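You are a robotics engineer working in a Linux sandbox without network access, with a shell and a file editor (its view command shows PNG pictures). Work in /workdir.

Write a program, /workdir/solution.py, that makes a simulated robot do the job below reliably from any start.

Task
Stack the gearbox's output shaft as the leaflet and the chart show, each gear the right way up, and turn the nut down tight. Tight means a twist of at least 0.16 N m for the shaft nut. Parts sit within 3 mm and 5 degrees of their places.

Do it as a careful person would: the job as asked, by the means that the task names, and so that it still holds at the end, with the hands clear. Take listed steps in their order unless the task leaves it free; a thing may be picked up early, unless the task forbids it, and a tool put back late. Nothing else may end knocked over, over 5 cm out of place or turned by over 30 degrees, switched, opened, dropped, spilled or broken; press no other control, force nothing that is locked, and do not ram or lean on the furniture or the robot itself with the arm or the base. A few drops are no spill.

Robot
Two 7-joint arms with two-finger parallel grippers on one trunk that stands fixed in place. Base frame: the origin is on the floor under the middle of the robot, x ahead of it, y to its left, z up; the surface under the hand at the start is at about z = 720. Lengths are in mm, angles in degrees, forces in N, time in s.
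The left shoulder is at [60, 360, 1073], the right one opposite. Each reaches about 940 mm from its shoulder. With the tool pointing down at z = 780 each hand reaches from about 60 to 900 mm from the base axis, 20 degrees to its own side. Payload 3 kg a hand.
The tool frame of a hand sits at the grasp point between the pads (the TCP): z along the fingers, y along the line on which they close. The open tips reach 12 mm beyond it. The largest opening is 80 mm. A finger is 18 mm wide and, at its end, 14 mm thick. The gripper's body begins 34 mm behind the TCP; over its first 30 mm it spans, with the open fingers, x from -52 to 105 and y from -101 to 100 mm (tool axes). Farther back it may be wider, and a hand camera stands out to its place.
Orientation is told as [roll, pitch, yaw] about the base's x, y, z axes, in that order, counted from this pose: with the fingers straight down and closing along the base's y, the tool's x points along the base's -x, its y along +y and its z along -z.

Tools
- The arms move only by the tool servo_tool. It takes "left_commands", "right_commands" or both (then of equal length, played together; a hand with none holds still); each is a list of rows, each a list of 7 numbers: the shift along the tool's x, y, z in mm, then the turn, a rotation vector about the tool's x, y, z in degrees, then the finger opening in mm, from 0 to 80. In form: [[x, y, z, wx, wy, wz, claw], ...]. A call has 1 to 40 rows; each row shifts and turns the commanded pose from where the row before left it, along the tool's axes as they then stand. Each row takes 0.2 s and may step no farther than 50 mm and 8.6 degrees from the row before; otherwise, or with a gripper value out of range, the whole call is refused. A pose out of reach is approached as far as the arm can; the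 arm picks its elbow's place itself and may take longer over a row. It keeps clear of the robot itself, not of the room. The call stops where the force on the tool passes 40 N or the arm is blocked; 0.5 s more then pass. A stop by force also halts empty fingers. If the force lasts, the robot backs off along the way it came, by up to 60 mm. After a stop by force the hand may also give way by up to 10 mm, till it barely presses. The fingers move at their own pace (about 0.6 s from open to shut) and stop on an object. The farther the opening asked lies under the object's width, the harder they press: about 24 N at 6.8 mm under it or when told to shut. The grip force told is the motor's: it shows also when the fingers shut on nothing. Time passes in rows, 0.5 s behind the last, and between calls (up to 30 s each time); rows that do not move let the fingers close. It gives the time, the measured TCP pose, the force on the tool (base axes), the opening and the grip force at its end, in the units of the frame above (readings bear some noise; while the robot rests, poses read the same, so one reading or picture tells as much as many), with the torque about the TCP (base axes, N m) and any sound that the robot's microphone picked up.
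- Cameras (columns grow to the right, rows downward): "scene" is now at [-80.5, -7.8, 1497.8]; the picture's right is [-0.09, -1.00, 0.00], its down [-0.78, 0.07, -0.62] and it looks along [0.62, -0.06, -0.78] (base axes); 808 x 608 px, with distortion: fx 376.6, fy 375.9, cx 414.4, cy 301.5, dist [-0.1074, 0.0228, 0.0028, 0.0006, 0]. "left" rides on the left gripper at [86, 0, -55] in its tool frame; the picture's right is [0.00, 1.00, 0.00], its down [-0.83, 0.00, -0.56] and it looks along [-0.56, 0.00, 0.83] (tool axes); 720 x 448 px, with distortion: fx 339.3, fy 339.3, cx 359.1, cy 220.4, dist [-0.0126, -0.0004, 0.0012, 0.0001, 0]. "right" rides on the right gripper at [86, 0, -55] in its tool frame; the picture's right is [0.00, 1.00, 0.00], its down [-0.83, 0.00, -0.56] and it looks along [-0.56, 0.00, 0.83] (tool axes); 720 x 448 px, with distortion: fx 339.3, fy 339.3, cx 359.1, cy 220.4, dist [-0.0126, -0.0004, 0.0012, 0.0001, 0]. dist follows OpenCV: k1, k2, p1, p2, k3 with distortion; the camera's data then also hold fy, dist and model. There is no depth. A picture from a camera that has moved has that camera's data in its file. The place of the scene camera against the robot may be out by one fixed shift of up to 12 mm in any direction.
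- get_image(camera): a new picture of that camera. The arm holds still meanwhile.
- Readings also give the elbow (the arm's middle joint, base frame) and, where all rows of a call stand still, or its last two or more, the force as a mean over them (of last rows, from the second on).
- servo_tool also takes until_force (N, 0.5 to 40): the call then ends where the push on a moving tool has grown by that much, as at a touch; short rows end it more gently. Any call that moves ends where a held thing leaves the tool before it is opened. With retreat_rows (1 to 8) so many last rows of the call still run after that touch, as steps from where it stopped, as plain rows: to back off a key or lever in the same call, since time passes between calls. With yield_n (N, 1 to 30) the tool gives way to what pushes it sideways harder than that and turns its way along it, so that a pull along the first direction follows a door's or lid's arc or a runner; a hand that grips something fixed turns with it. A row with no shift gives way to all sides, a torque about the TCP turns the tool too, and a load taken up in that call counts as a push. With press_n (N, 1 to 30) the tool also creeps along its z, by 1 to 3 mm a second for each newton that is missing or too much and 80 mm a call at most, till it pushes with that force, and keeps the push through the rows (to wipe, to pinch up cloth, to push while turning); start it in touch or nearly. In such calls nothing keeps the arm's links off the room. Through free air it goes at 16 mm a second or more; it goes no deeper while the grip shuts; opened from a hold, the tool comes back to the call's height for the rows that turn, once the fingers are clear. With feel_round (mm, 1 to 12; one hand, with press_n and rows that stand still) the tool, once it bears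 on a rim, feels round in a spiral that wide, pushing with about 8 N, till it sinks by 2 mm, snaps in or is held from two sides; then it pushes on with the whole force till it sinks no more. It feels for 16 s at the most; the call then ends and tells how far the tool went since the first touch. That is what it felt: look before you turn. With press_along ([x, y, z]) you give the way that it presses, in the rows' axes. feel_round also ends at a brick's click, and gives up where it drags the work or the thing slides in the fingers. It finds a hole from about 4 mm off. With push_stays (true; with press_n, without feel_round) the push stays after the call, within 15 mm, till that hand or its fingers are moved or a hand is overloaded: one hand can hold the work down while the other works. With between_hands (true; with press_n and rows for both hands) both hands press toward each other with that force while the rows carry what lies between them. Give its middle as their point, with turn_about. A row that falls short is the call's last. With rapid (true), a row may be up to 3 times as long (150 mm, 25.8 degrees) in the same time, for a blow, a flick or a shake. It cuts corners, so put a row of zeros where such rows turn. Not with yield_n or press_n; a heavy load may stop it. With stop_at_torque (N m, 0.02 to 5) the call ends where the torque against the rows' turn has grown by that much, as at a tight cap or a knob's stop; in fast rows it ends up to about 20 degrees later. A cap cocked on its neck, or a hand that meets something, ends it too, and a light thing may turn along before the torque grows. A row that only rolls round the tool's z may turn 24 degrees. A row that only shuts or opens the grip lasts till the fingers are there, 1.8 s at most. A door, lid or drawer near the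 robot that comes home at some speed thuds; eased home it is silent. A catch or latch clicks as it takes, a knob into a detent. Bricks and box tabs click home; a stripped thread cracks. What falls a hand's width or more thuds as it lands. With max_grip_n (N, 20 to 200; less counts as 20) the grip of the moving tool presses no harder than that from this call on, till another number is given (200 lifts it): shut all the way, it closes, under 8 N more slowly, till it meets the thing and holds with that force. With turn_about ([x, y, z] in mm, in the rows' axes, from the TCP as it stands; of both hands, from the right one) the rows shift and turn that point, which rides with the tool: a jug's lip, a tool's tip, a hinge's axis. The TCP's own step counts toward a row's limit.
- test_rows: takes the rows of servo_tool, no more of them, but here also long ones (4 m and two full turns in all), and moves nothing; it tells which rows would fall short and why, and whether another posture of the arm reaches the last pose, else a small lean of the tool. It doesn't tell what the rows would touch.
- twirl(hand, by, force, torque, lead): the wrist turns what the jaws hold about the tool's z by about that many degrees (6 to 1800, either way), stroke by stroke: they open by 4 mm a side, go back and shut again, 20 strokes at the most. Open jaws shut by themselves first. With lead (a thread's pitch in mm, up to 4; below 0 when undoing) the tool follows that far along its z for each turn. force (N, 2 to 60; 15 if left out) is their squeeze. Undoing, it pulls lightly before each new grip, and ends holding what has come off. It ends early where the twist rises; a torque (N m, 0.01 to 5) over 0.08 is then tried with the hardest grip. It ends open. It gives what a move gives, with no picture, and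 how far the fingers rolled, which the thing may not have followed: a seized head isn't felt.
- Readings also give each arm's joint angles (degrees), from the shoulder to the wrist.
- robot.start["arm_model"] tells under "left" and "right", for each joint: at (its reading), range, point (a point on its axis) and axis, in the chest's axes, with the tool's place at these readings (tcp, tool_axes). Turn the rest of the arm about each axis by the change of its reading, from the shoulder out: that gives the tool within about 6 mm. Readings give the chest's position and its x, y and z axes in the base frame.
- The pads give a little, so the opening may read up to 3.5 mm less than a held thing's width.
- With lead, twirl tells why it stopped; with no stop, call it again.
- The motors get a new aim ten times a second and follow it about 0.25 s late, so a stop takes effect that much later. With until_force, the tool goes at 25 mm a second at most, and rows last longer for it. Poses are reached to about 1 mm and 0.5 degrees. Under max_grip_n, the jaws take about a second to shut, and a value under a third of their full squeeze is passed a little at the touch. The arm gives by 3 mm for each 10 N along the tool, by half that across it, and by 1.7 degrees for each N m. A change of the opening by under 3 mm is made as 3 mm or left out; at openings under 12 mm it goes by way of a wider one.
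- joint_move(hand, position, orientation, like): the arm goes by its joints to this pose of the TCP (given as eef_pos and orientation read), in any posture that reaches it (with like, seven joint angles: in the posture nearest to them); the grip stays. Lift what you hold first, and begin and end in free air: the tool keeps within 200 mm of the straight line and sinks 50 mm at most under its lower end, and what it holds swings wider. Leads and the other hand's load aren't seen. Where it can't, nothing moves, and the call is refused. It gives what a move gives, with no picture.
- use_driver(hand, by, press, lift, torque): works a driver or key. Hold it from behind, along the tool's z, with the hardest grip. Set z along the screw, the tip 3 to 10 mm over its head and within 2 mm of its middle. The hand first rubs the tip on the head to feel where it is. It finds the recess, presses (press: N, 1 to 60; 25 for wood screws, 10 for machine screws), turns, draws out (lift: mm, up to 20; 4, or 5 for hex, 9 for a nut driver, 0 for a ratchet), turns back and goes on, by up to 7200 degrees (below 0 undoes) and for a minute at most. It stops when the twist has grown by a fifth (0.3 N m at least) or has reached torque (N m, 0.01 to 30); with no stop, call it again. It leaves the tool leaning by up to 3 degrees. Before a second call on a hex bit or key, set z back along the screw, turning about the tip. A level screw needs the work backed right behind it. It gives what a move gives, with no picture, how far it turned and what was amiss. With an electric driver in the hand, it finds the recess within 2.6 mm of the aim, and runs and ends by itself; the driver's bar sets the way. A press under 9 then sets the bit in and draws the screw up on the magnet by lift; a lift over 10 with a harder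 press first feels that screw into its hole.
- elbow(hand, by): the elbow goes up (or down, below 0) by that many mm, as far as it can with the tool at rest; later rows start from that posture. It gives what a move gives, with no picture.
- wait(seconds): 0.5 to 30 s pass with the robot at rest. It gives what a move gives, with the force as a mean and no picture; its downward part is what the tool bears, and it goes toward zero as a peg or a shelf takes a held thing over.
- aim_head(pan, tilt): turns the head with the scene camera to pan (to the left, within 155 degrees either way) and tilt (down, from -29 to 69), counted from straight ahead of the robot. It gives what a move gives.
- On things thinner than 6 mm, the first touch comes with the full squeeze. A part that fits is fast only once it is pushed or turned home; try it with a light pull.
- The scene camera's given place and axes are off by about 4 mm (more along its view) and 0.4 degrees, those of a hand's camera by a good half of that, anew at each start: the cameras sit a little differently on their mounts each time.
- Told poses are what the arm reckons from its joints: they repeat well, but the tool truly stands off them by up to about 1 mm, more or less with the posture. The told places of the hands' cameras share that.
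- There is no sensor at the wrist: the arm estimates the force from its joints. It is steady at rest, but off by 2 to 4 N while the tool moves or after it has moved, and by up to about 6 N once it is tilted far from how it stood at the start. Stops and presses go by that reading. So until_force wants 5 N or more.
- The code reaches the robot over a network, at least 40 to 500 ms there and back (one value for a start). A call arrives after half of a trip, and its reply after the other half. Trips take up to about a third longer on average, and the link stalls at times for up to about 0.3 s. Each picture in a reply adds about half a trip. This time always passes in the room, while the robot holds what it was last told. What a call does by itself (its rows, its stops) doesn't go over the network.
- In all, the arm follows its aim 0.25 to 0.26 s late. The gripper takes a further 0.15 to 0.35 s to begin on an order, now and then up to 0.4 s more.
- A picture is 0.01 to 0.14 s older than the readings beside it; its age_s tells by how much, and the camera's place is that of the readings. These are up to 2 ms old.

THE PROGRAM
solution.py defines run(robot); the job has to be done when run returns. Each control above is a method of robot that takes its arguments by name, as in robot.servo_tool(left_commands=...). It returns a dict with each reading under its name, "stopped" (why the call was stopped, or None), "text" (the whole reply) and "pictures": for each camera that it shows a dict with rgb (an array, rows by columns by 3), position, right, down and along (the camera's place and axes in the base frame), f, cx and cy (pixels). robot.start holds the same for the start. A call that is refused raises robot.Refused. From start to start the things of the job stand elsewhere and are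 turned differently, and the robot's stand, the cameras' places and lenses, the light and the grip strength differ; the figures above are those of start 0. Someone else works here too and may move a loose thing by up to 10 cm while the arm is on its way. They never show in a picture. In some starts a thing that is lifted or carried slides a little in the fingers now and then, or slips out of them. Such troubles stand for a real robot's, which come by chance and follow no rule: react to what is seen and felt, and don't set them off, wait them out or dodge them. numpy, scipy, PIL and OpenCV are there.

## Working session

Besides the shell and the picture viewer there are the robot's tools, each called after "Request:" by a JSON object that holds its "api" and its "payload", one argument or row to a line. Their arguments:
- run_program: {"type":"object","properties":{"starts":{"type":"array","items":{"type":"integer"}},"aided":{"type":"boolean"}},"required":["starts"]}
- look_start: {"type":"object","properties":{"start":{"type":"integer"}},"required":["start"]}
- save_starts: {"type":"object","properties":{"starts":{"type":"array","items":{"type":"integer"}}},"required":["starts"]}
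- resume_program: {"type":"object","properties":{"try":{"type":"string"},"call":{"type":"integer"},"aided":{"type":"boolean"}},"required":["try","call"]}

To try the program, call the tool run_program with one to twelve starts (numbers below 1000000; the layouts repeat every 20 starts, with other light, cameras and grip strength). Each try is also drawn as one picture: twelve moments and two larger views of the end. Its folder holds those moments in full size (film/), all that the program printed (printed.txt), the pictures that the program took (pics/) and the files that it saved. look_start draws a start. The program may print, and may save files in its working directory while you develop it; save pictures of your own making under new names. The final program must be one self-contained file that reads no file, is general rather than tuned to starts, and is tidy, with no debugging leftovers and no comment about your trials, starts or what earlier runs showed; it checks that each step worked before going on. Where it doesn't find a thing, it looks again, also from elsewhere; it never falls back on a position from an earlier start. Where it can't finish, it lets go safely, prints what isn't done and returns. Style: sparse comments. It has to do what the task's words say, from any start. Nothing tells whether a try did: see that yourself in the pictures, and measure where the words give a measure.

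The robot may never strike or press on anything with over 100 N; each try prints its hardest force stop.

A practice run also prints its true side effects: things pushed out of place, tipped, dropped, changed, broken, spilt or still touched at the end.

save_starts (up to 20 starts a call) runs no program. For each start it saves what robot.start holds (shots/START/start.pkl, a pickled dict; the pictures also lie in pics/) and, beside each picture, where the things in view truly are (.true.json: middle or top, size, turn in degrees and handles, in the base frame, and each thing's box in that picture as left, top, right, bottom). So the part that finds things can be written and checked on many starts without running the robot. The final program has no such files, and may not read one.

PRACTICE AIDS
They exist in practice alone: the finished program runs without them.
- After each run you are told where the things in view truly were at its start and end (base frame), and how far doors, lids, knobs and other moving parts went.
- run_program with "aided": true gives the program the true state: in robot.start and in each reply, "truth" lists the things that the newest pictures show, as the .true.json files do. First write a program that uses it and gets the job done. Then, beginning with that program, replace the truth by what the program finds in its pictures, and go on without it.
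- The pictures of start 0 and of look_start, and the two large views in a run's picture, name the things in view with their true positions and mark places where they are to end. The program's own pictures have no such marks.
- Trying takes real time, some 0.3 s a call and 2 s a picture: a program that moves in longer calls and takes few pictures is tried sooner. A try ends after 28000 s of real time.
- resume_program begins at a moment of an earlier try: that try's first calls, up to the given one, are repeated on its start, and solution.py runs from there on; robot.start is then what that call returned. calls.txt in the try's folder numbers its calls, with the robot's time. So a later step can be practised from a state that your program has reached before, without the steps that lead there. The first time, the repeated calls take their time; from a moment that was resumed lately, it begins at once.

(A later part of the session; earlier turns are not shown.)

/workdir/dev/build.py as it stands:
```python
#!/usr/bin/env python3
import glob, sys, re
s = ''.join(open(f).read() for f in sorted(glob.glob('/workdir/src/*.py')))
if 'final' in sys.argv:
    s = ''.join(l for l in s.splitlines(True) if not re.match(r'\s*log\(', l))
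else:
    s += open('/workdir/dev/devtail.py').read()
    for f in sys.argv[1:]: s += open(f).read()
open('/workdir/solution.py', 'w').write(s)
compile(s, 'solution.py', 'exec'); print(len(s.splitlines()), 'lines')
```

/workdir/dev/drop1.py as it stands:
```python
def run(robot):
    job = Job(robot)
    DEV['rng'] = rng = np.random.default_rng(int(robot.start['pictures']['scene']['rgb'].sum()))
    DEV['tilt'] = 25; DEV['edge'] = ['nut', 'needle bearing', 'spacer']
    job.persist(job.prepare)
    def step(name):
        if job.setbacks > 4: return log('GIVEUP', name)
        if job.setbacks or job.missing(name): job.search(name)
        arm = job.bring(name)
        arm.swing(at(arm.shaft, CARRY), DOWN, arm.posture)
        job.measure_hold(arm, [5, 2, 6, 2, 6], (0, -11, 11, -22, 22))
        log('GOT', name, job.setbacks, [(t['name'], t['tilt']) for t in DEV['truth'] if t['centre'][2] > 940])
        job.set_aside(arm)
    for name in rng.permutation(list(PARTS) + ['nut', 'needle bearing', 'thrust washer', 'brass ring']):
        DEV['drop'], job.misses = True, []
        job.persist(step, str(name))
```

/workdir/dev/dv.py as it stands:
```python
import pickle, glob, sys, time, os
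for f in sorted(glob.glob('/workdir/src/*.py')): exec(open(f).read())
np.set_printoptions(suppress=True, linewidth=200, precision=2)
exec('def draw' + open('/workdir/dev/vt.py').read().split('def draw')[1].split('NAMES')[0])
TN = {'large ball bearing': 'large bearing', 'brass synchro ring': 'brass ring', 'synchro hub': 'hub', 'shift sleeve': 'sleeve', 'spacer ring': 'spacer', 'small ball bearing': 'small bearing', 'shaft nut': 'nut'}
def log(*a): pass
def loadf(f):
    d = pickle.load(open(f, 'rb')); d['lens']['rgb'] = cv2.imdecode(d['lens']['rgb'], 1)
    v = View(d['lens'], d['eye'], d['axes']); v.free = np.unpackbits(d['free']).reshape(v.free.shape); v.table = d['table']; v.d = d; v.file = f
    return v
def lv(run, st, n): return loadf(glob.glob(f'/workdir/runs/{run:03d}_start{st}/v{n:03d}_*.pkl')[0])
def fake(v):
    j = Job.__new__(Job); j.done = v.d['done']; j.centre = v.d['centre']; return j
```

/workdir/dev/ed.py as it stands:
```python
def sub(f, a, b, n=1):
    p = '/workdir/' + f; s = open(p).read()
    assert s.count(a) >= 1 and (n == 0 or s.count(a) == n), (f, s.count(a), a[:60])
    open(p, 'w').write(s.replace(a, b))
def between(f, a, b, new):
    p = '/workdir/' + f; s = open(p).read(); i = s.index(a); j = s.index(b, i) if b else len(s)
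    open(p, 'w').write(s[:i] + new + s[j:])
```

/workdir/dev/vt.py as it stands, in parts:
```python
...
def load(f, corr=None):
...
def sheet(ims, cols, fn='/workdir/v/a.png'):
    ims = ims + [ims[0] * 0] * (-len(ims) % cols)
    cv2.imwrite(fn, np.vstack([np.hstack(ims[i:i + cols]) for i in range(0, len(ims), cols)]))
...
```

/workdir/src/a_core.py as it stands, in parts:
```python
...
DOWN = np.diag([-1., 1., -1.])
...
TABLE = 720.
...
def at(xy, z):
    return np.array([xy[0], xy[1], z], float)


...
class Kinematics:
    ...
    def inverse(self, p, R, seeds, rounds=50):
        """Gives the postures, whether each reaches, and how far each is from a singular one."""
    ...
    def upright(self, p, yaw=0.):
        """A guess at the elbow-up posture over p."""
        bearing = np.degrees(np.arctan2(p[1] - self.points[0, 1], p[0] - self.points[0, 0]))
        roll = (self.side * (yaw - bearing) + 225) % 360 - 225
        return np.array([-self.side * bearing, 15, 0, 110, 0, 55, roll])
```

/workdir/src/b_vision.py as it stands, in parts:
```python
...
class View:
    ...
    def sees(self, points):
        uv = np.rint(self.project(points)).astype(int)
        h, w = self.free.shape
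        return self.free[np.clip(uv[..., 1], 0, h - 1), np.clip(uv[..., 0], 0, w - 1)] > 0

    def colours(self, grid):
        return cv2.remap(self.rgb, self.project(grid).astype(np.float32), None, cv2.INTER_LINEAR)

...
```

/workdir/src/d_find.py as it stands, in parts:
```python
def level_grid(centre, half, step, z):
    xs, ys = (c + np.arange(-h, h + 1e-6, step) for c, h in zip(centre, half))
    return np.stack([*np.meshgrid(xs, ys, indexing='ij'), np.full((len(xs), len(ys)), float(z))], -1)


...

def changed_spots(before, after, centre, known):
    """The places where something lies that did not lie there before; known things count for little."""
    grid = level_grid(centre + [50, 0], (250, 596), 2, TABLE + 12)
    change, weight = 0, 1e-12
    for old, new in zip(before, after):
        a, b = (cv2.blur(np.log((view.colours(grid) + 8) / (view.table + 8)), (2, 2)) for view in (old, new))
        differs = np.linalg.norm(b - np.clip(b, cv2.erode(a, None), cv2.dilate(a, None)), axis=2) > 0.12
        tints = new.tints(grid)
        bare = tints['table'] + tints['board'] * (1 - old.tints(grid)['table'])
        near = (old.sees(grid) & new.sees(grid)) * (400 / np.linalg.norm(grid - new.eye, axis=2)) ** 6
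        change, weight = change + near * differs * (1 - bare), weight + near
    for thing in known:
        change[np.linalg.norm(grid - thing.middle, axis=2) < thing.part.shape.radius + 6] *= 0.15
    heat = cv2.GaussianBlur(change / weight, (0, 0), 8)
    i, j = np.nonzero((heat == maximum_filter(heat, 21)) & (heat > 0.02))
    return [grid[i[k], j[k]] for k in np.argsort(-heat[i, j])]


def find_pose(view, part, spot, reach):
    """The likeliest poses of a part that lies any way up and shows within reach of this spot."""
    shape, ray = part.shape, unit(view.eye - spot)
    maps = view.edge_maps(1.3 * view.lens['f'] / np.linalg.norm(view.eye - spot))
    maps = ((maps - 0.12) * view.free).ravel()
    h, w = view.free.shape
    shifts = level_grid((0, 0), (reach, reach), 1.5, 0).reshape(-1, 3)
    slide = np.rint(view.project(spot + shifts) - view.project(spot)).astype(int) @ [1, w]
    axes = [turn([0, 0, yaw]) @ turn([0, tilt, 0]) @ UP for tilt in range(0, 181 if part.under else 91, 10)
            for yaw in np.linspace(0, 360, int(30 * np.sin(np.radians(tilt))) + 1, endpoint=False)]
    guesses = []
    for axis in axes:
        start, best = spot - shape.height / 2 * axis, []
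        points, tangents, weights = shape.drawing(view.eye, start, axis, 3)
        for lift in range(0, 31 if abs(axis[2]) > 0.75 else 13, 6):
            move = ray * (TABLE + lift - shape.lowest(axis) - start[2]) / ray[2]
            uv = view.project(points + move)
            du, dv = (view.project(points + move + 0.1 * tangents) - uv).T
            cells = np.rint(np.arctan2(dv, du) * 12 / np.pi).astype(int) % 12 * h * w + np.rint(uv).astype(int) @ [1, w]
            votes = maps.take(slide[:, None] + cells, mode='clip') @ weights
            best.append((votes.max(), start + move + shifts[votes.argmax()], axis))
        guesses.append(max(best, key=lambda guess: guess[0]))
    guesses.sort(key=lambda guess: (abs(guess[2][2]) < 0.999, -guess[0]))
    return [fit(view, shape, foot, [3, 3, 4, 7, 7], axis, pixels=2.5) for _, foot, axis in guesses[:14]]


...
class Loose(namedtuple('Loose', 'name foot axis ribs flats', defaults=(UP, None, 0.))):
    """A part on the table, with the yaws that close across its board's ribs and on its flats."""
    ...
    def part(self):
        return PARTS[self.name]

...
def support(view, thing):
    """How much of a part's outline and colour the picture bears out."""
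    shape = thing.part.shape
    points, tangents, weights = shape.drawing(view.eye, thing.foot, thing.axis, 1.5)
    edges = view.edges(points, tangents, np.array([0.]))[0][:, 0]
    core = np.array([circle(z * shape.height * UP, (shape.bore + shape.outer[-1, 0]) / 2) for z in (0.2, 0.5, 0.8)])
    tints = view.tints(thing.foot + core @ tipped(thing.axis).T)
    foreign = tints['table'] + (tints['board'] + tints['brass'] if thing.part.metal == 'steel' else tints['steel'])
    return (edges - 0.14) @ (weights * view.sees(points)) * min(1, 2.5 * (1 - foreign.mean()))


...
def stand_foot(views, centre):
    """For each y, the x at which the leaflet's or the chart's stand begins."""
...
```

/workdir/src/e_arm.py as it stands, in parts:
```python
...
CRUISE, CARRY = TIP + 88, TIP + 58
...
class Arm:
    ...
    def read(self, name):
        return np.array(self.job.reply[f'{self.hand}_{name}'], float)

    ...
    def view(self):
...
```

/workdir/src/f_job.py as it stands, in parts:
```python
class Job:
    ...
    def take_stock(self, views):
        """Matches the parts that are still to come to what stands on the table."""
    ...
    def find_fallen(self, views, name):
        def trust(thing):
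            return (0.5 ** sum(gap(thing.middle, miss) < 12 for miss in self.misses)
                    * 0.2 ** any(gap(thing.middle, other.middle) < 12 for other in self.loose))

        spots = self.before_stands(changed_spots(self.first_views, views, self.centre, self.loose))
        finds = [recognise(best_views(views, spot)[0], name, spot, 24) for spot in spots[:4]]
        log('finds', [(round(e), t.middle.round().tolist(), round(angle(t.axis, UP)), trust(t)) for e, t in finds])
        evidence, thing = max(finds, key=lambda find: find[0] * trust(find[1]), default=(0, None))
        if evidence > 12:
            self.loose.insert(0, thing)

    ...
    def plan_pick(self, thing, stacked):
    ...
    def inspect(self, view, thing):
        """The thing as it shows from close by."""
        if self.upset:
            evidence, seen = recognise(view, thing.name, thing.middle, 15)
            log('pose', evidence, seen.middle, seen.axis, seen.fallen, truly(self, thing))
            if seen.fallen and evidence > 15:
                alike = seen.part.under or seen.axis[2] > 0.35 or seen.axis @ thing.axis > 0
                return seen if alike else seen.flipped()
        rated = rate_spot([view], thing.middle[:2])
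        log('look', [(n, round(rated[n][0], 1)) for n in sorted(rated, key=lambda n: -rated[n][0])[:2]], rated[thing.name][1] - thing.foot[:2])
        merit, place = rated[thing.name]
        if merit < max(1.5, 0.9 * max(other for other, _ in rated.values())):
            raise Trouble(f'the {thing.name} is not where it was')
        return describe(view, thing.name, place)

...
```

```bash
cd /workdir && cat > /tmp/e.py <<'EOF'
exec(open('/workdir/dev/ed.py').read())
sub('src/f_job.py', "rated[thing.name][1] - thing.foot[:2])", "rated[thing.name][1] - thing.middle)")
sub('dev/build.py', "    for f in sys.argv[1:]: s += open(f).read()\n", """    for f in sys.argv[1:]: s += open(f).read()
    s += '''_run = run
def run(robot):
    try: _run(robot)
    except Exception as e:
        log('CRASH', traceback.format_exc()); raise SystemExit(repr(e)[:100])
'''
    if 'dev/drop.py' in sys.argv: s = s.replace('(55, 1)):', '(72 if abs(axis[0]) == 1 else 55, 1)):')
""")
EOF
python3 /tmp/e.py
cat > dev/smoke.py <<'EOF'
exec(open('/workdir/dev/dv.py').read())
def truly(*a): return ''
def log(*a): print(*a) if a[0] in ('finds',) else None
class Rb: pass
def offline(run, st):
    rb = Rb(); rb.start = pickle.load(open(f'/workdir/shots/{st%20}/start.pkl','rb')); j = Job(rb)
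    fs = sorted(glob.glob(f'/workdir/runs/{run:03d}_start{st}/v*_overlook.pkl'))
    j.first_views = [loadf(f) for f in fs[:6]]; j.centre = j.first_views[-1].d['centre']
    for a, v in zip(j.arms, j.first_views[::3]): a.shaft = v.d['shaft']; a.posture = a.kin.inverse(at(j.centre, CRUISE), DOWN, a.kin.upright(j.centre))[0][0]
    j.stands = stand_foot(j.first_views, j.centre); j.take_stock(j.first_views)
    return j
if __name__ == '__main__' and 'smoke' in sys.argv[0]:
    j = offline(17, 26); print(len(j.loose), len(j.boards), max(j.plan_pick(t, 0).cost for t in j.loose))
    vs = [lv(17,26,209+i) for i in range(6)]; j.take_stock(vs); j.find_fallen(vs, 'nut'); print(j.loose[0], j.plan_pick(j.loose[0], 0).cost)
    for j.upset in (False, True): print(j.inspect(lv(17,26,39), Loose('needle bearing', np.array([491.,-265,720]))))
EOF
OMP_NUM_THREADS=1 python3 dev/smoke.py && python3 dev/build.py dev/drop.py dev/drop1.py
```

```text
17 5 1.6039835013616806
finds [(21, [530.0, 39.0, 741.0], 14, 1.0), (37, [425.0, -286.0, 719.0], 3, 1.0), (58, [692.0, 382.0, 735.0], 131, 1.0), (1, [734.0, -294.0, 737.0], 9, 1.0)]
Loose(name='nut', foot=array([697.03, 381.26, 739.6 ]), axis=array([-0.74,  0.14, -0.66]), ribs=None, flats=0.0) 12.259828170347603
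Loose(name='needle bearing', foot=array([ 491.68, -264.85,  720.  ]), axis=array([0., 0., 1.]), ribs=None, flats=0.0)
Loose(name='needle bearing', foot=array([ 491.68, -264.85,  720.  ]), axis=array([0., 0., 1.]), ribs=None, flats=0.0)
1495 lines
```

```bash
cd /workdir && cat > /tmp/e.py <<'EOF'
exec(open('/workdir/dev/ed.py').read())
between('src/d_find.py', "def changed_spots(", "def find_pose(", '''def changed_spots(before, after, centre, known, boards):
    """The places where something lies that did not lie there before; known things count for little."""
    def covered(things):
        return np.any([np.linalg.norm(grid - t.middle, axis=2) < t.part.shape.radius + 6 for t in things], 0)

    grid = level_grid(centre + [50, 0], (250, 596), 2, TABLE + 12)
    change, weight = 0, 1e-12
    for old, new in zip(before, after):
        a, b = (cv2.blur(np.log((view.colours(grid) + 8) / (view.table + 8)), (2, 2)) for view in (old, new))
        differs = np.linalg.norm(b - np.clip(b, cv2.erode(a, None), cv2.dilate(a, None)), axis=2) > 0.12
        tints = new.tints(grid)
        near = (old.sees(grid) & new.sees(grid)) * (400 / np.linalg.norm(grid - new.eye, axis=2)) ** 6
        change, weight = change + near * differs * (1 - tints['table'] - tints['board'] * covered(boards)), weight + near
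    heat = cv2.GaussianBlur(change / weight * (1 - 0.85 * covered(known)), (0, 0), 8)
    i, j = np.nonzero((heat == maximum_filter(heat, 21)) & (heat > 0.02))
    log('heat', np.sort(heat[i, j])[::-1][:5])
    return [grid[i[k], j[k]] for k in np.argsort(-heat[i, j]) if heat[i[k], j[k]] > 0.15 * heat.max()]


''')
sub('src/f_job.py', "self.centre, self.loose))", "self.centre, self.loose, self.boards))")
sub('dev/smoke.py', "('finds',)", "('finds','heat')")
EOF
python3 /tmp/e.py; OMP_NUM_THREADS=1 python3 dev/smoke.py
```

```text
17 5 1.6039835013616806
heat [0.59 0.27 0.2  0.11 0.11]
finds [(24, [535.0, 36.0, 728.0], 9, 1.0), (37, [425.0, -286.0, 719.0], 3, 1.0), (57, [677.0, -261.0, 741.0], 129, 1.0), (1, [732.0, -294.0, 738.0], 10, 1.0)]
Loose(name='nut', foot=array([ 681.64, -261.84,  744.85]), axis=array([-0.78,  0.07, -0.63]), ribs=None, flats=0.0) 10.193978611307637
Loose(name='needle bearing', foot=array([ 491.68, -264.85,  720.  ]), axis=array([0., 0., 1.]), ribs=None, flats=0.0)
Loose(name='needle bearing', foot=array([ 491.68, -264.85,  720.  ]), axis=array([0., 0., 1.]), ribs=None, flats=0.0)
```

```bash
cd /workdir && cat > /tmp/t.py <<'EOF'
exec(open('/workdir/dev/dv.py').read())
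ims=[]
for r,s,n in ((17,26,212),(17,29,160),(17,31,153),(17,28,166)):
    v=lv(r,s,n); c=v.d['centre']; sgn=1 if v.d['hand']=='left' else -1
    grid=level_grid(c+[20,sgn*190],(200,185),1,TABLE+10); t=v.tints(grid)
    pal={'table':(90,90,90),'board':(0,200,0),'steel':(255,255,255),'brass':(0,255,255),'copper':(0,120,255),'red':(0,0,255),'blue':(255,0,0)}
    ims.append([v.colours(grid)[::-1,::-1,::-1].astype(np.uint8), sum(t[k][...,None]*np.array(p) for k,p in pal.items())[::-1,::-1].astype(np.uint8)])
sheet([i[0] for i in ims]+[i[1] for i in ims],4)
EOF
OMP_NUM_THREADS=1 python3 /tmp/t.py
```

```text
(no output)
```

View /workdir/v/a.png

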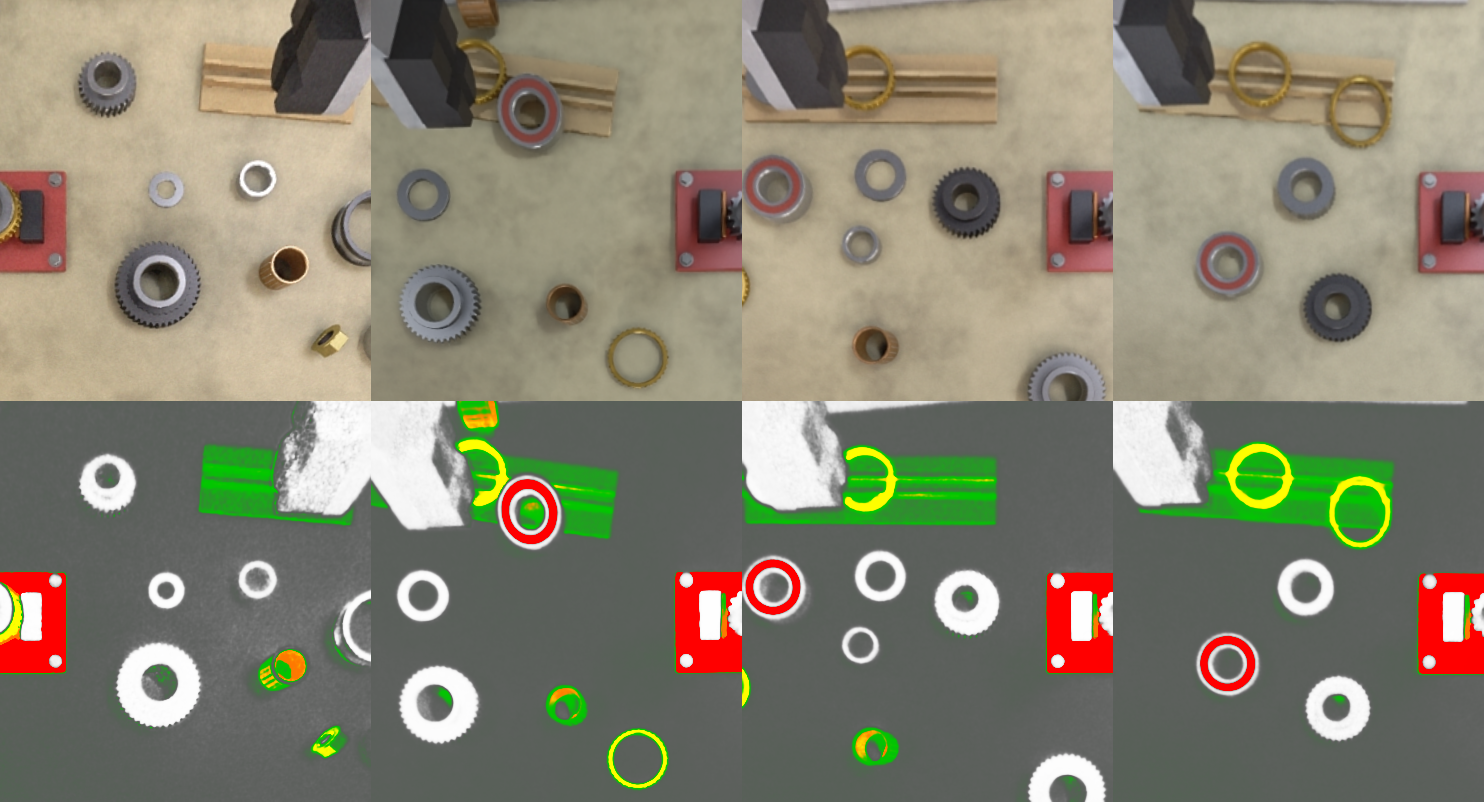

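```bash
cd /workdir && cat > /tmp/e.py <<'EOF'
exec(open('/workdir/dev/ed.py').read())
sub('src/d_find.py', """    def covered(things):
        return np.any([np.linalg.norm(grid - t.middle, axis=2) < t.part.shape.radius + 6 for t in things], 0)
""", """    def covered(things, margin):
        return np.any([np.linalg.norm(grid - t.middle, axis=2) < t.part.shape.radius + margin for t in things], 0)
""")
sub('src/d_find.py', "covered(boards))", "covered(boards, 45))")
sub('src/d_find.py', "covered(known))", "covered(known, 6))")
sub('src/d_find.py', "    foreign = tints['table'] + (tints['board'] + tints['brass'] if thing.part.metal == 'steel' else tints['steel'])", "    foreign = tints['table'] + 0.8 * tints['board'] + tints['brass' if thing.part.metal == 'steel' else 'steel']")
EOF
python3 /tmp/e.py; OMP_NUM_THREADS=1 python3 dev/smoke.py && python3 dev/build.py dev/drop.py dev/drop1.py
```

```text
17 5 1.6039835013616806
heat [0.59 0.27 0.11 0.1  0.1 ]
finds [(13, [535.0, 36.0, 728.0], 9, 1.0), (35, [421.0, -279.0, 754.0], 84, 1.0), (4, [611.0, -400.0, 738.0], 156, 0.2), (0, [734.0, -294.0, 737.0], 14, 1.0)]
Loose(name='nut', foot=array([ 425.08, -273.89,  752.86]), axis=array([-0.63, -0.77,  0.1 ]), ribs=None, flats=0.0) 14.824612010139642
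Loose(name='needle bearing', foot=array([ 491.68, -264.85,  720.  ]), axis=array([0., 0., 1.]), ribs=None, flats=0.0)
Loose(name='needle bearing', foot=array([ 491.68, -264.85,  720.  ]), axis=array([0., 0., 1.]), ribs=None, flats=0.0)
1496 lines
```

Request:
{"api": "run_program", "payload": {
  "starts": [34,35,36,43],
  "aided": true
}}

```text
start 34: the program ran to its end; ended at 2353 s after 1292 calls; force stops 2, the hardest at 43 N; side effects: w first on the floor; w bearing top was dropped, not set down; w fourth was dropped, not set down; w first was dropped, not set down; w sleeve was dropped, not set down; w second was dropped, not set down; picture: runs/019_start34/film.png
truly, at the start (base frame, mm): large ball bearing middle [484.0, 303.0, 728.0], turned 48.0 degrees; thrust washer middle [567.0, -259.0, 735.0], turned -97.0 degrees; needle bearing middle [402.0, 128.0, 734.0], turned 55.0 degrees; first gear middle [413.0, -162.0, 734.0], turned 4.0 degrees; brass synchro ring middle [606.0, 239.0, 737.0], turned -89.0 degrees; synchro hub middle [406.0, -2.0, 728.0], turned -161.0 degrees; shift sleeve middle [592.0, -396.0, 730.0], turned -18.0 degrees; brass synchro ring middle [604.0, 334.0, 737.0], turned -89.0 degrees; needle bearing middle [513.0, 419.0, 734.0], turned 179.0 degrees; second gear middle [359.0, 252.0, 734.0], turned -70.0 degrees; thrust washer middle [603.0, 424.0, 735.0], turned -89.0 degrees; third gear middle [593.0, 122.0, 731.0], turned -144.0 degrees; spacer ring middle [330.0, -213.0, 726.0], turned 165.0 degrees; fourth gear middle [531.0, -59.0, 730.0], turned -174.0 degrees; small ball bearing middle [387.0, -344.0, 727.0], turned 128.0 degrees; nut washer middle [577.0, -174.0, 734.0], turned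 -97.0 degrees
truly, at the end (base frame, mm): 
394 step 0 the first gear is out of reach
465 step 0 the first gear is not where it was
544 step 0 the first gear is not where it was
623 step 0 the first gear is not in the fingers
645 step 0 the nut is out of reach
693 step 0 the nut is not where it was
828 step 0 the nut is out of reach
896 step 0 the nut is not in the fingers
1338 step 0 the nut washer is out of reach
1394 step 0 the nut washer is out of reach
1438 step 0 the nut washer is out of reach
1460 step 0 the nut washer is out of reach
1549 step 0 the fourth gear is not in the fingers
1619 step 0 the fourth gear is out of reach
1672 step 0 the fourth gear is not in the fingers
1720 step 0 the fourth gear is not where it was

start 35: the program ran to its end; ended at 2459 s after 1329 calls; force stops 3, the hardest at 372 N; side effects: w bearing low was dropped, not set down; w hub was dropped, not set down; w bearing top was dropped, not set down; w sleeve was dropped, not set down; w first was dropped, not set down; w fourth was dropped, not set down; picture: runs/019_start35/film.png
truly, at the start (base frame, mm): large ball bearing middle [493.0, 419.0, 728.0], turned 141.0 degrees; thrust washer middle [592.0, -314.0, 735.0], turned -96.0 degrees; needle bearing middle [309.0, -108.0, 734.0], turned -39.0 degrees; first gear middle [494.0, -345.0, 734.0], turned -88.0 degrees; brass synchro ring middle [644.0, 112.0, 737.0], turned -89.0 degrees; synchro hub middle [361.0, 25.0, 728.0], turned 130.0 degrees; shift sleeve middle [518.0, -450.0, 730.0], turned -9.0 degrees; brass synchro ring middle [642.0, 207.0, 737.0], turned -89.0 degrees; needle bearing middle [359.0, 239.0, 734.0], turned 10.0 degrees; second gear middle [440.0, 243.0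, 734.0], turned 91.0 degrees; thrust washer middle [641.0, 297.0, 735.0], turned -89.0 degrees; third gear middle [475.0, 103.0, 731.0], turned 60.0 degrees; spacer ring middle [392.0, -84.0, 726.0], turned -146.0 degrees; fourth gear middle [462.0, -238.0, 730.0], turned -142.0 degrees; small ball bearing middle [337.0, -475.0, 727.0], turned 45.0 degrees; nut washer middle [600.0, -229.0, 734.0], turned -96.0 degrees
truly, at the end (base frame, mm): 
197 step 0 the nut is out of reach
240 step 0 the nut is not where it was
313 step 0 the nut is out of reach
340 step 0 the nut is out of reach
601 step 0 the nut washer is out of reach
1491 step 0 the large bearing is out of reach
1521 step 0 the large bearing is out of reach
1559 step 0 the large bearing is out of reach
1597 step 0 the large bearing is out of reach
1697 step 0 the fourth gear is not in the fingers
1753 step 0 the fourth gear is not in the fingers
1817 step 0 the fourth gear is not in the fingers
1880 step 0 the fourth gear is not where it was
2097 step 0 the brass ring is out of reach
2316 step 0 the hub is out of reach
2376 step 0 the hub is out of reach

start 36: the program ran to its end; ended at 1824 s after 1088 calls; force stops 0; side effects: w fourth was dropped, not set down; w bearing low was dropped, not set down; w first was dropped, not set down; w third was dropped, not set down; w sleeve was dropped, not set down; w hub was dropped, not set down; picture: runs/019_start36/film.png
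truly, at the start (base frame, mm): large ball bearing middle [414.0, 175.0, 728.0], turned 163.0 degrees; thrust washer middle [628.0, -238.0, 735.0], turned -123.0 degrees; needle bearing middle [394.0, -66.0, 734.0], turned 69.0 degrees; first gear middle [447.0, -203.0, 734.0], turned 159.0 degrees; brass synchro ring middle [651.0, 221.0, 737.0], turned -90.0 degrees; synchro hub middle [669.0, 92.0, 728.0], turned 159.0 degrees; shift sleeve middle [655.0, -375.0, 730.0], turned -93.0 degrees; brass synchro ring middle [651.0, 316.0, 737.0], turned -90.0 degrees; needle bearing middle [487.0, 410.0, 734.0], turned -131.0 degrees; second gear middle [400.0, 483.0, 734.0], turned -18.0 degrees; thrust washer middle [651.0, 406.0, 735.0], turned -90.0 degrees; third gear middle [524.0, 271.0, 731.0], turned 37.0 degrees; spacer ring middle [483.0, -5.0, 726.0], turned 178.0 degrees; fourth gear middle [617.0, 1.0, 730.0], turned 59.0 degrees; small ball bearing middle [404.0, 32.0, 727.0], turned 23.0 degrees; nut washer middle [674.0, -166.0, 734.0], turned -123.0 degrees
truly, at the end (base frame, mm): large ball bearing middle [559.0, 365.0, 728.0], turned 163.0 degrees; thrust washer middle [628.0, -238.0, 735.0], turned -123.0 degrees; needle bearing middle [410.0, -70.0, 734.0], turned 128.0 degrees; first gear middle [446.0, -165.0, 734.0], turned 88.0 degrees; brass synchro ring middle [549.0, 491.0, 724.0], turned -108.0 degrees; synchro hub middle [650.0, 543.0, 728.0], turned -77.0 degrees; shift sleeve middle [561.0, -181.0, 730.0], turned -92.0 degrees; brass synchro ring middle [412.0, 288.0, 724.0], turned -134.0 degrees; needle bearing middle [487.0, 410.0, 734.0], turned -131.0 degrees; second gear middle [444.0, 530.0, 734.0], turned 70.0 degrees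; thrust washer middle [539.0, -79.0, 722.0], turned -157.0 degrees; third gear middle [684.0, -349.0, 731.0], turned -58.0 degrees; spacer ring middle [406.0, -318.0, 726.0], turned 24.0 degrees; fourth gear middle [681.0, -14.0, 730.0], turned 59.0 degrees; small ball bearing middle [536.0, 275.0, 727.0], turned -29.0 degrees; nut washer middle [623.0, -85.0, 721.0], turned 120.0 degrees
370 step 0 the hub is out of reach
410 step 0 the hub is out of reach
779 step 0 the needle bearing is not in the fingers
1401 step 0 the nut washer is out of reach
1672 step 0 the large bearing is out of reach

start 43: the program ran to its end; ended at 1891 s after 1006 calls; force stops 0; side effects: w fourth was dropped, not set down; w hub was dropped, not set down; w second was dropped, not set down; w third was dropped, not set down; w sleeve was dropped, not set down; w bearing low was dropped, not set down; picture: runs/019_start43/film.png
truly, at the start (base frame, mm): large ball bearing middle [509.0, 303.0, 728.0], turned 50.0 degrees; thrust washer middle [681.0, -334.0, 735.0], turned -106.0 degrees; needle bearing middle [385.0, -37.0, 734.0], turned 164.0 degrees; first gear middle [536.0, -327.0, 734.0], turned -84.0 degrees; brass synchro ring middle [663.0, 177.0, 737.0], turned -102.0 degrees; synchro hub middle [635.0, -92.0, 728.0], turned 92.0 degrees; shift sleeve middle [480.0, -496.0, 730.0], turned -83.0 degrees; brass synchro ring middle [683.0, 270.0, 737.0], turned -102.0 degrees; needle bearing middle [586.0, 85.0, 734.0], turned 129.0 degrees; second gear middle [469.0, 185.0, 734.0], turned 114.0 degrees; thrust washer middle [702.0, 358.0, 735.0], turned -102.0 degrees; third gear middle [469.0, 60.0, 731.0], turned 135.0 degrees; spacer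 ring middle [556.0, -142.0, 726.0], turned 51.0 degrees; fourth gear middle [461.0, -174.0, 730.0], turned 87.0 degrees; small ball bearing middle [368.0, -376.0, 727.0], turned -62.0 degrees; nut washer middle [705.0, -253.0, 734.0], turned -106.0 degrees
truly, at the end (base frame, mm): large ball bearing middle [522.0, 121.0, 734.0], turned 62.0 degrees; thrust washer middle [625.0, -206.0, 722.0], turned 158.0 degrees; needle bearing middle [527.0, -499.0, 734.0], turned 164.0 degrees; first gear middle [573.0, -321.0, 734.0], turned 100.0 degrees; brass synchro ring middle [597.0, 375.0, 724.0], turned -146.0 degrees; synchro hub middle [587.0, -439.0, 728.0], turned 70.0 degrees; shift sleeve middle [465.0, -427.0, 730.0], turned 93.0 degrees; brass synchro ring middle [493.0, 139.0, 724.0], turned 67.0 degrees; needle bearing middle [423.0, 172.0, 734.0], turned 130.0 degrees; second gear middle [679.0, -499.0, 734.0], turned 102.0 degrees; thrust washer middle [702.0, 358.0, 735.0], turned -102.0 degrees; third gear middle [408.0, 60.0, 731.0], turned -30.0 degrees; spacer ring middle [414.0, -167.0, 726.0], turned 141.0 degrees; fourth gear middle [564.0, 228.0, 730.0], turned 150.0 degrees; small ball bearing middle [684.0, 57.0, 727.0], turned 40.0 degrees; nut washer middle [425.0, -278.0, 721.0], turned 130.0 degrees
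1007 step 0 the small bearing is not in the fingers
```

```bash
cd /workdir; for s in 35 34; do echo == $s; W=210 dev/lg 019 $s . | grep -B4 -A2 'passed its limit' | sed 's/\.0\b//g; s/stopped in row/row/; s/the force on the tool//'; done
```

```text
== 35
[672 v93] pose 79.89 [371.32 -181.14 727.29] [-0.22 0.02 0.98] True []
[675 v94] refit [371.27 -180.96 727.35] [0.03 0. 1.]
[678 v94] grip 30.5 26.1 [0. 0.6 -0.3] [0.3 0.12 16.76] [57. 44. 2. 106. -0. 30. 59.]
[679 v94] aside nut [45.48 239.86] -17.84 [0. 90. 0.] [19. 30. 0. 132. 1. 19. 19.]
[681 v94] inject trouble stopped (left hand):  passed its limit at 372 N (the readings are from after the stop); the commanded pose is now the measured one
[681 v94] DROP nut edge
[681 v94] TROUBLE injected
--
[1180 v143] pose 164.16 [371.92 -177.58 734.5] [0. 0. 1.] False []
[1180 v143] look [(needle bearing, (12.7)), (large bearing, (0))] [0.12 0.85 0.]
[1186 v143] grip 35 26 [2.3 0.5 -0.1] [0.71 0.72 25.8] [59. 43. 1. 108. -1. 29. 61.]
[1187 v143] aside needle bearing [-103.95 399.26] -13.82 [0. 90. 0.] [2. 15. 0. 165. 0. 2. 2.]
[1189 v143] inject trouble stopped (left hand):  passed its limit at 137 N (the readings are from after the stop); the commanded pose is now the measured one
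[1189 v143] DROP needle bearing edge
[1189 v143] TROUBLE injected
--
[1949 v237] pose 88.11 [523.1 121.27 737.8] [-0.01 0. -1.] True []
[1953 v237] plan third gear [27.99 171.25] left -1.02 [0. 1. 0.] [8. 34. 16. 129. -25. 21. 45.]
[1958 v238] pose 55.29 [522.29 117.05 736.46] [-0.02 0.02 -1.] True []
[1962 v239] refit [522.51 116.68 734.71] [-0. 0. -1.]
[1964 v239] stop row 4 (left hand):  passed its limit at 40 [26.59 166.78 28.] [1.4 -0.6 -0.7]
[1966 v239] grip 65.8 25.9 [0.9 -0.7 -0.7] [-0.85 -0.17 2.79] [26. 32. 2. 130. -3. 18. 30.]
[1969 v239] meet left 1.01 [37. -10. -11. 143. 107. 70. -2.]
== 34
[1979 v241] grip 50.4 26.8 [-0.7 0.2 -0.9] [0.11 -1.08 6.8] [9. 37. -13. 124. 22. 21. 28.]
[1985 v242] hold [-0.5 1.07 -0.54] [0.34 -0.02] [0.57 0.57 0.57 0.28 0.21]
[1985 v242] GOT thrust washer 1 []
[1985 v242] aside thrust washer [-109.45 248.22] -69.30 [-0. 0. 0.] [11. 23. 0. 163. 0. -5. 10.]
[1994 v242] stop row 11 (left hand):  passed its limit at 43 [-108.9 247.41 12.6] [0. -0.8 -0.6]
[1997 v242] plan nut [-89.71 -149.82] right -0.09 [0. 0. 19.] [37. 27. -0. 146. -0. 7. 18.]
[2003 v243] pose 84.17 [404.9 -101.69 727.69] [-0.2 -0.04 0.98] True []
--
[2332 v280] grip 50.4 27.6 [-0.3 -2.1 -0.9] [0.12 0.57 12.5] [16. 23. -4. 166. -8. -10. -189.]
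[2341 v281] hold [0.76 -0.57 -0.57] [0.17 -0.12] [0.58 0.53 0.56 0.24 0.24]
[2341 v281] GOT thrust washer 1 []
[2341 v281] aside thrust washer [-114.19 240.23] -69.34 [-0. 0. 0.] [12. 23. 1. 163. 1. -6. 12.]
[2350 v281] stop row 11 (left hand):  passed its limit at 40 [-114.1 241.11 12.9] [2.4 0. -0.6]
```

```bash
cd /workdir && for s in 34; do echo == $s; W=150 dev/lg 019 $s 'DROP|finds|pose.*True|TROUBLE [^i]|GIVEUP|passed \[' | sed 's/\.0\b//g' | awk '/DROP/{d=$0; next} {if(d!=""){print d; d=""} print}'; done
```

```text
== 34
[253 v37] DROP brass ring 199 19 0
[290 v44] pose 266.00 [579.63 235.59 732.85] [-0.29 0. 0.96] True [(true, [579, 235, 732], 17)]
[300 v45] pose 244.34 [579.39 235.35 732.82] [-0.29 0. 0.96] True [(true, [579, 235, 732], 17)]
[351 v48] DROP first gear 270 23 0.48
[394 v55] finds [(127, [458, -265, 734], 0, 0.2), (47, [450, 22, 755], 75, 1), (-3, [429, -201, 772], 78, 1), (100, [574, -392
[394 v55] TROUBLE the first gear is out of reach
[446 v62] finds [(147, [451, -264, 751], 2, 0.2), (41, [450, 21, 754], 75, 0.5), (59, [436, 494, 776], 19, 1), (-3, [414, -206
[465 v63] pose 11.91 [432.65 498.07 753.09] [-0.97 -0.12 0.23] True [(true, [-4429, -1446, 42], 90)]
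[465 v63] TROUBLE the first gear is not where it was
[514 v70] finds [(154, [457, -268, 748], 27, 0.2), (38, [433, 493, 780], 13, 0.5), (-3, [430, -203, 764], 78, 1), (1, [419, 4,
[531 v71] pose 25.65 [465.57 -263.47 739.44] [-0.01 -0.05 1.] True [(true, [-4429, -1446, 42], 90)]
[544 v72] TROUBLE the first gear is not where it was
[590 v79] finds [(149, [458, -267, 748], 27, 0.1), (-3, [435, -193, 763], 75, 1), (106, [555, -394, 773], 47, 1), (1, [420, 3.
[604 v80] pose 138.56 [544.65 -394.43 777.89] [-0.99 0.04 0.16] True [(true, [-4429, -1446, 42], 90)]
[613 v81] pose 140.58 [543.72 -393.64 769.51] [-0.98 0.06 0.19] True [(true, [-4429, -1446, 42], 90)]
[623 v82] TROUBLE the first gear is not in the fingers
[632 v82] GIVEUP first gear
[641 v83] pose 70.59 [489.99 -428.5 728.14] [0.24 0.32 0.92] True []
[645 v83] TROUBLE the nut is out of reach
[674 v89] finds [(1, [463, -271, 722], 174, 0.2), (16, [464, 488, 746], 112, 1), (0, [431, -201, 754], 100, 1), (0, [434, 27
[693 v90] pose 1.04 [446.58 497.97 767.74] [0.01 -0.07 -1.] True []
[693 v90] TROUBLE the nut is not where it was
[757 v98] DROP nut edge
[797 v105] pose 83.82 [408.53 -102.73 731.76] [0.24 -0.24 0.94] True []
[824 v107] pose 93.02 [405.42 -100.67 726.89] [-0.06 0.21 0.98] True []
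[828 v107] TROUBLE the nut is out of reach
[858 v113] finds [(28, [401, -96, 745], 18, 0.5), (1, [463, -271, 722], 172, 0.2), (8, [457, 493, 760], 124, 0.1), (25, [444, -8
[877 v114] pose 27.18 [453.95 -6.98 730.21] [0.9 -0. -0.44] True []
[890 v115] pose 23.22 [458.07 -1.83 748.13] [0.96 0.01 -0.28] True []
[896 v116] TROUBLE the nut is not in the fingers
[907 v116] GIVEUP nut
[1311 v154] DROP nut washer 270 17 0.05
[1338 v160] TROUBLE the nut washer is out of reach
[1367 v166] finds [(71, [483, -162, 715], 11, 0.2), (67, [615, -60, 765], 32, 1), (11, [478, 224, 748], 44, 0.2), (49, [465, -27
[1383 v167] pose 43.60 [612.34 -57.2 754.82] [-0.05 0. 1.] True []
[1392 v168] pose 41.62 [634.8 -63.04 736.53] [-0.67 0.04 0.74] True []
[1394 v168] TROUBLE the nut washer is out of reach
[1434 v175] pose 60.97 [469.44 -166.91 746.37] [0.99 -0.13 0.07] True []
[1438 v175] TROUBLE the nut washer is out of reach
[1460 v181] finds [(66, [483, -162, 714], 14, 1), (69, [614, -60, 766], 47, 0.5), (12, [479, 224, 744], 43, 0.2), (12, [477, 224
[1460 v181] TROUBLE the nut washer is out of reach
[1478 v181] GIVEUP nut washer
[1497 v182] DROP fourth gear 171 2 0
[1523 v188] finds [(86, [538, -63, 741], 171, 0.5), (116, [470, 224, 758], 6, 0.2), (83, [472, -165, 731], 31, 0.2), (132, [452, -
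[1542 v189] pose 60.69 [545.85 -59.32 726.39] [-0. 0.03 -1.] True []
[1549 v190] TROUBLE the fourth gear is not in the fingers
[1576 v196] finds [(82, [542, -62, 734], 173, 0.25), (106, [469, 222, 760], 8, 0.2), (91, [472, -166, 731], 30, 0.2), (135, [452, 
[1595 v197] pose 69.97 [460.65 -268.91 734.74] [-0.25 0.33 -0.91] True []
[1605 v198] pose 91.44 [457.24 -259.67 763.95] [-0.03 0.3 0.95] True []
[1615 v199] pose 64.54 [461.41 -271.44 746.34] [-0.19 0.37 -0.91] True []
[1619 v199] TROUBLE the fourth gear is out of reach
[1655 v206] pose 79.10 [547.23 -64.85 735.68] [0. -0.01 -1.] True []
[1665 v207] pose 74.95 [543.26 -60.54 733.59] [-0.07 -0.05 -1.] True []
[1672 v208] TROUBLE the fourth gear is not in the fingers
[1700 v214] finds [(88, [542, -61, 735], 171, 0.125), (107, [469, 223, 760], 8, 0.2), (83, [472, -166, 734], 32, 0.2), (139, [452,
[1720 v215] TROUBLE the fourth gear is not where it was
[1732 v215] GIVEUP fourth gear
[1926 v234] DROP thrust washer 206 15 0
[1953 v240] finds [(103, [649, -60, 722], 0, 1), (86, [555, -61, 722], 0, 0.2), (106, [481, 226, 742], 7, 0.2), (15, [367, 182
[2003 v243] pose 84.17 [404.9 -101.69 727.69] [-0.2 -0.04 0.98] True []
[2109 v253] DROP brass ring 270 4 0.44
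[2149 v260] pose 404.48 [558.6 194.39 726.17] [-0.08 -0.04 1.] True []
[2158 v261] pose 237.19 [558.07 194.49 728.43] [-0.06 -0.06 1.] True []
```

```bash
cd /workdir && for s in 34 35 36 43; do W=120 dev/lg 019 $s . | grep -B1 'is not in the fingers' | grep -v '^--' | paste - - | sed 's/\.0\b//g' | awk -v s=$s '{print s, $1,$2,$3,$4, $(NF-6), $(NF-5)}'; done; for s in 35 36; do echo == $s; W=130 dev/lg 019 $s 'DROP|finds|pose.*True|TROUBLE [^i]|GIVEUP' | sed 's/\.0\b//g' | awk '/DROP/{d=$0; next} {if(d!=""){print d; d=""} print}' | sed -E 's/([0-9]{2,})\.[0-9]+/\1/g'; done
```

```text
34 [623 v82] grip 0 first gear
34 [896 v116] grip 0 the nut
34 [1549 v190] grip 56.6 fourth gear
34 [1672 v208] grip 56.6 fourth gear
35 [1697 v204] grip 56.6 fourth gear
35 [1753 v212] grip 56.6 fourth gear
35 [1817 v221] grip 56.6 fourth gear
36 [779 v106] grip 0 needle bearing
43 [1007 v111] grip 0 small bearing
== 35
[76 v19] DROP brass ring 187 2 0
[99 v25] finds []
[178 v34] pose 81 [354 -350 725] [-0.14 0.03 0.99] True []
[186 v35] pose 79 [353 -349 720] [0.1 0.04 -0.99] True []
[197 v36] TROUBLE the nut is out of reach
[222 v42] finds [(14, [511, 314, 758], 149, 1)]
[240 v43] pose 6.48 [516 292 729] [-0.65 -0.75 0.16] True []
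[240 v43] TROUBLE the nut is not where it was
[313 v52] TROUBLE the nut is out of reach
[340 v58] finds [(16, [554, 298, 730], 116, 1)]
[340 v58] TROUBLE the nut is out of reach
[428 v67] DROP nut edge
[435 v67] GIVEUP nut
[460 v68] DROP sleeve 236 14 0
[486 v74] finds [(502, [513, -445, 730], 0, 0.5), (502, [513, -445, 730], 0, 0.5), (84, [538, 313, 722], 11, 0.2
[552 v77] DROP nut washer 112 17 0
[580 v83] finds [(9, [560, 307, 730], 75, 1), (10, [521, -441, 741], 75, 1), (81, [574, -452, 754], 87, 1)
[598 v84] pose 51 [550. -464 744] [-0.84 -0.48 0.24] True [(true, [599, -227, 734], 0)]
[601 v84] TROUBLE the nut washer is out of reach
[672 v93] pose 79 [371 -181 727] [-0.22 0.02 0.98] True []
[681 v94] DROP nut edge
[734 v101] pose 73 [542 188 727] [-0.15 -0.09 0.99] True []
[786 v104] DROP first gear 206 22 0
[816 v110] finds [(50, [515, 301, 775], 47, 1), (429, [492, -348, 734], 0, 0.5), (430, [492, -348, 734], 0, 0.
[1465 v170] DROP large bearing 270 10 0.42
[1491 v176] TROUBLE the large bearing is out of reach
[1521 v182] finds [(365, [494, 177, 728], 0, 0.5), (28, [573, 113, 728], 0, 0.2), (21, [389, 361, 742], 56, 1)
[1521 v182] TROUBLE the large bearing is out of reach
[1559 v188] finds [(368, [493, 176, 728], 0, 0.25), (28, [573, 114, 728], 0, 0.2), (24, [389, 361, 741], 55, 1
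[1559 v188] TROUBLE the large bearing is out of reach
[1597 v194] finds [(372, [494, 176, 728], 0, 0.125), (30, [573, 114, 728], 0, 0.2), (22, [389, 360, 741], 57, 0.
[1597 v194] TROUBLE the large bearing is out of reach
[1618 v194] GIVEUP large bearing
[1636 v195] DROP fourth gear 223 9 0
[1677 v202] pose 62 [377 -189 734] [-0.06 -0.06 -1.] True []
[1689 v203] pose 54 [379 -189 733] [0.02 -0. -1.] True []
[1697 v204] TROUBLE the fourth gear is not in the fingers
[1727 v210] finds [(116, [378, -187, 754], 177, 0.5), (76, [570, 113, 730], 0, 0.2), (66, [390, 348, 729], 8, 0.
[1746 v211] pose 58 [379 -191 733] [0.01 -0. -1.] True []
[1753 v212] TROUBLE the fourth gear is not in the fingers
[1795 v219] pose 59 [378 -189 734] [-0.06 -0.07 -1.] True []
[1809 v220] pose 70 [382 -187 731] [-0. -0. -1.] True []
[1817 v221] TROUBLE the fourth gear is not in the fingers
[1849 v227] finds [(117, [380, -188, 753], 174, 0.125), (90, [554, 110, 757], 53, 1), (61, [390, 349, 730], 0,
[1871 v228] pose 27 [563 113 736] [-0.06 -0.24 0.97] True []
[1880 v229] TROUBLE the fourth gear is not where it was
[1892 v229] GIVEUP fourth gear
[1910 v230] DROP third gear 138 2 0
[1949 v237] pose 88 [523 121 737] [-0.01 0. -1.] True []
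[1958 v238] pose 55 [522 117 736] [-0.02 0.02 -1.] True []
[2033 v242] DROP brass ring 191 3 0
[2060 v248] finds [(1, [374, -181, 742], 37, 0.2), (50, [385, 358, 738], 41, 0.2), (0, [424, 210, 727], 33, 0.2)
[2079 v249] pose 28 [389 355 730] [0.41 0.47 0.78] True []
[2086 v250] pose 33 [388 356 727] [0.45 0.33 0.83] True []
[2093 v251] pose 36 [393 357 720] [-0.02 0.38 0.92] True []
[2097 v251] TROUBLE the brass ring is out of reach
[2182 v260] DROP thrust washer 144 25 0
[2206 v266] finds [(147, [392, 105, 722], 0, 0.5), (112, [383, -191, 722], 0, 0.2), (28, [387, 347, 737], 49, 0.
[2274 v269] DROP hub 270 9 0.58
[2312 v276] pose 108 [389 -194 720] [0.01 0.03 1.] True []
[2316 v276] TROUBLE the hub is out of reach
[2337 v282] finds [(132, [381, -190, 721], 16, 0.5), (11, [388, 361, 748], 53, 1), (78, [417, 204, 773], 11, 0
[2353 v283] pose 16 [487 -216 748] [0.52 -0.56 0.65] True []
[2360 v284] pose 59 [501 -232 743] [0.01 0.08 1.] True []
[2372 v285] pose 63 [491 -212 746] [0.44 0.1 0.89] True []
[2376 v285] TROUBLE the hub is out of reach
[2416 v292] pose 34 [381 -190 729] [-0.11 0.17 0.98] True []
[2431 v293] pose 40 [382 -190 730] [-0.12 0.16 0.98] True []
== 36
[69 v19] DROP thrust washer 270 16 0.17
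[111 v26] pose 162 [608 328 732] [-0.36 0.01 0.93] True [(true, [609, 330, 731], 159)]
[122 v27] pose 178 [607 327 732] [-0.36 0. 0.93] True [(true, [609, 330, 731], 159)]
[165 v30] DROP brass ring 160 15 0
[203 v37] pose 251 [704 208 729] [0.1 0. 1.] True []
[212 v38] pose 247 [704 208 729] [0.1 -0. 0.99] True []
[333 v50] DROP hub 270 5 0.36
[370 v57] finds [(184, [611, 72, 745], 89, 1), (65, [794, 45, 748], 89, 1)]
[370 v57] TROUBLE the hub is out of reach
[410 v64] finds [(168, [611, 72, 744], 90, 0.25), (65, [795, 46, 750], 88, 1)]
[410 v64] TROUBLE the hub is out of reach
[449 v71] finds [(178, [610, 72, 746], 90, 0.25), (66, [785, 45, 750], 88, 0.25)]
[461 v72] pose 133 [609 72 748] [-0.97 0.26 0.01] True []
[534 v76] DROP second gear 110 14 0
[603 v85] pose 91 [410 -421 730] [-0.32 0.02 0.95] True []
[633 v87] DROP nut edge
[666 v94] pose 83 [503 -312 728] [-0.08 -0.06 0.99] True []
[707 v97] DROP thrust washer 250 15 0
[779 v106] TROUBLE the needle bearing is not in the fingers
[914 v122] DROP nut edge
[937 v128] finds [(75, [501, -311, 725], 164, 0.5), (9, [797, 61, 740], 88, 1), (0, [440, 538, 745], 127, 0.2)
[1011 v132] DROP needle bearing edge
[1034 v138] finds [(152, [402, -71, 734], 0, 0.5), (9, [774, 67, 748], 88, 1), (6, [443, 533, 739], 51, 0.2), 
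[1270 v159] DROP third gear 242 4 0
[1303 v166] pose 48 [481 210 736] [-0.01 0.02 -1.] True []
[1313 v167] pose 75 [483 206 737] [0. -0.01 -1.] True []
[1376 v171] DROP nut washer 243 16 0
[1401 v177] finds [(60, [790, 54, 735], 89, 1), (47, [440, 542, 737], 56, 1), (68, [694, -354, 722], 0, 0.2)
[1401 v177] TROUBLE the nut washer is out of reach
[1648 v204] DROP large bearing 156 8 0
[1672 v210] finds [(77, [773, 43, 746], 89, 1), (73, [431, 540, 783], 32, 1), (243, [447, -166, 724], 7, 0.2
[1672 v210] TROUBLE the large bearing is out of reach
```

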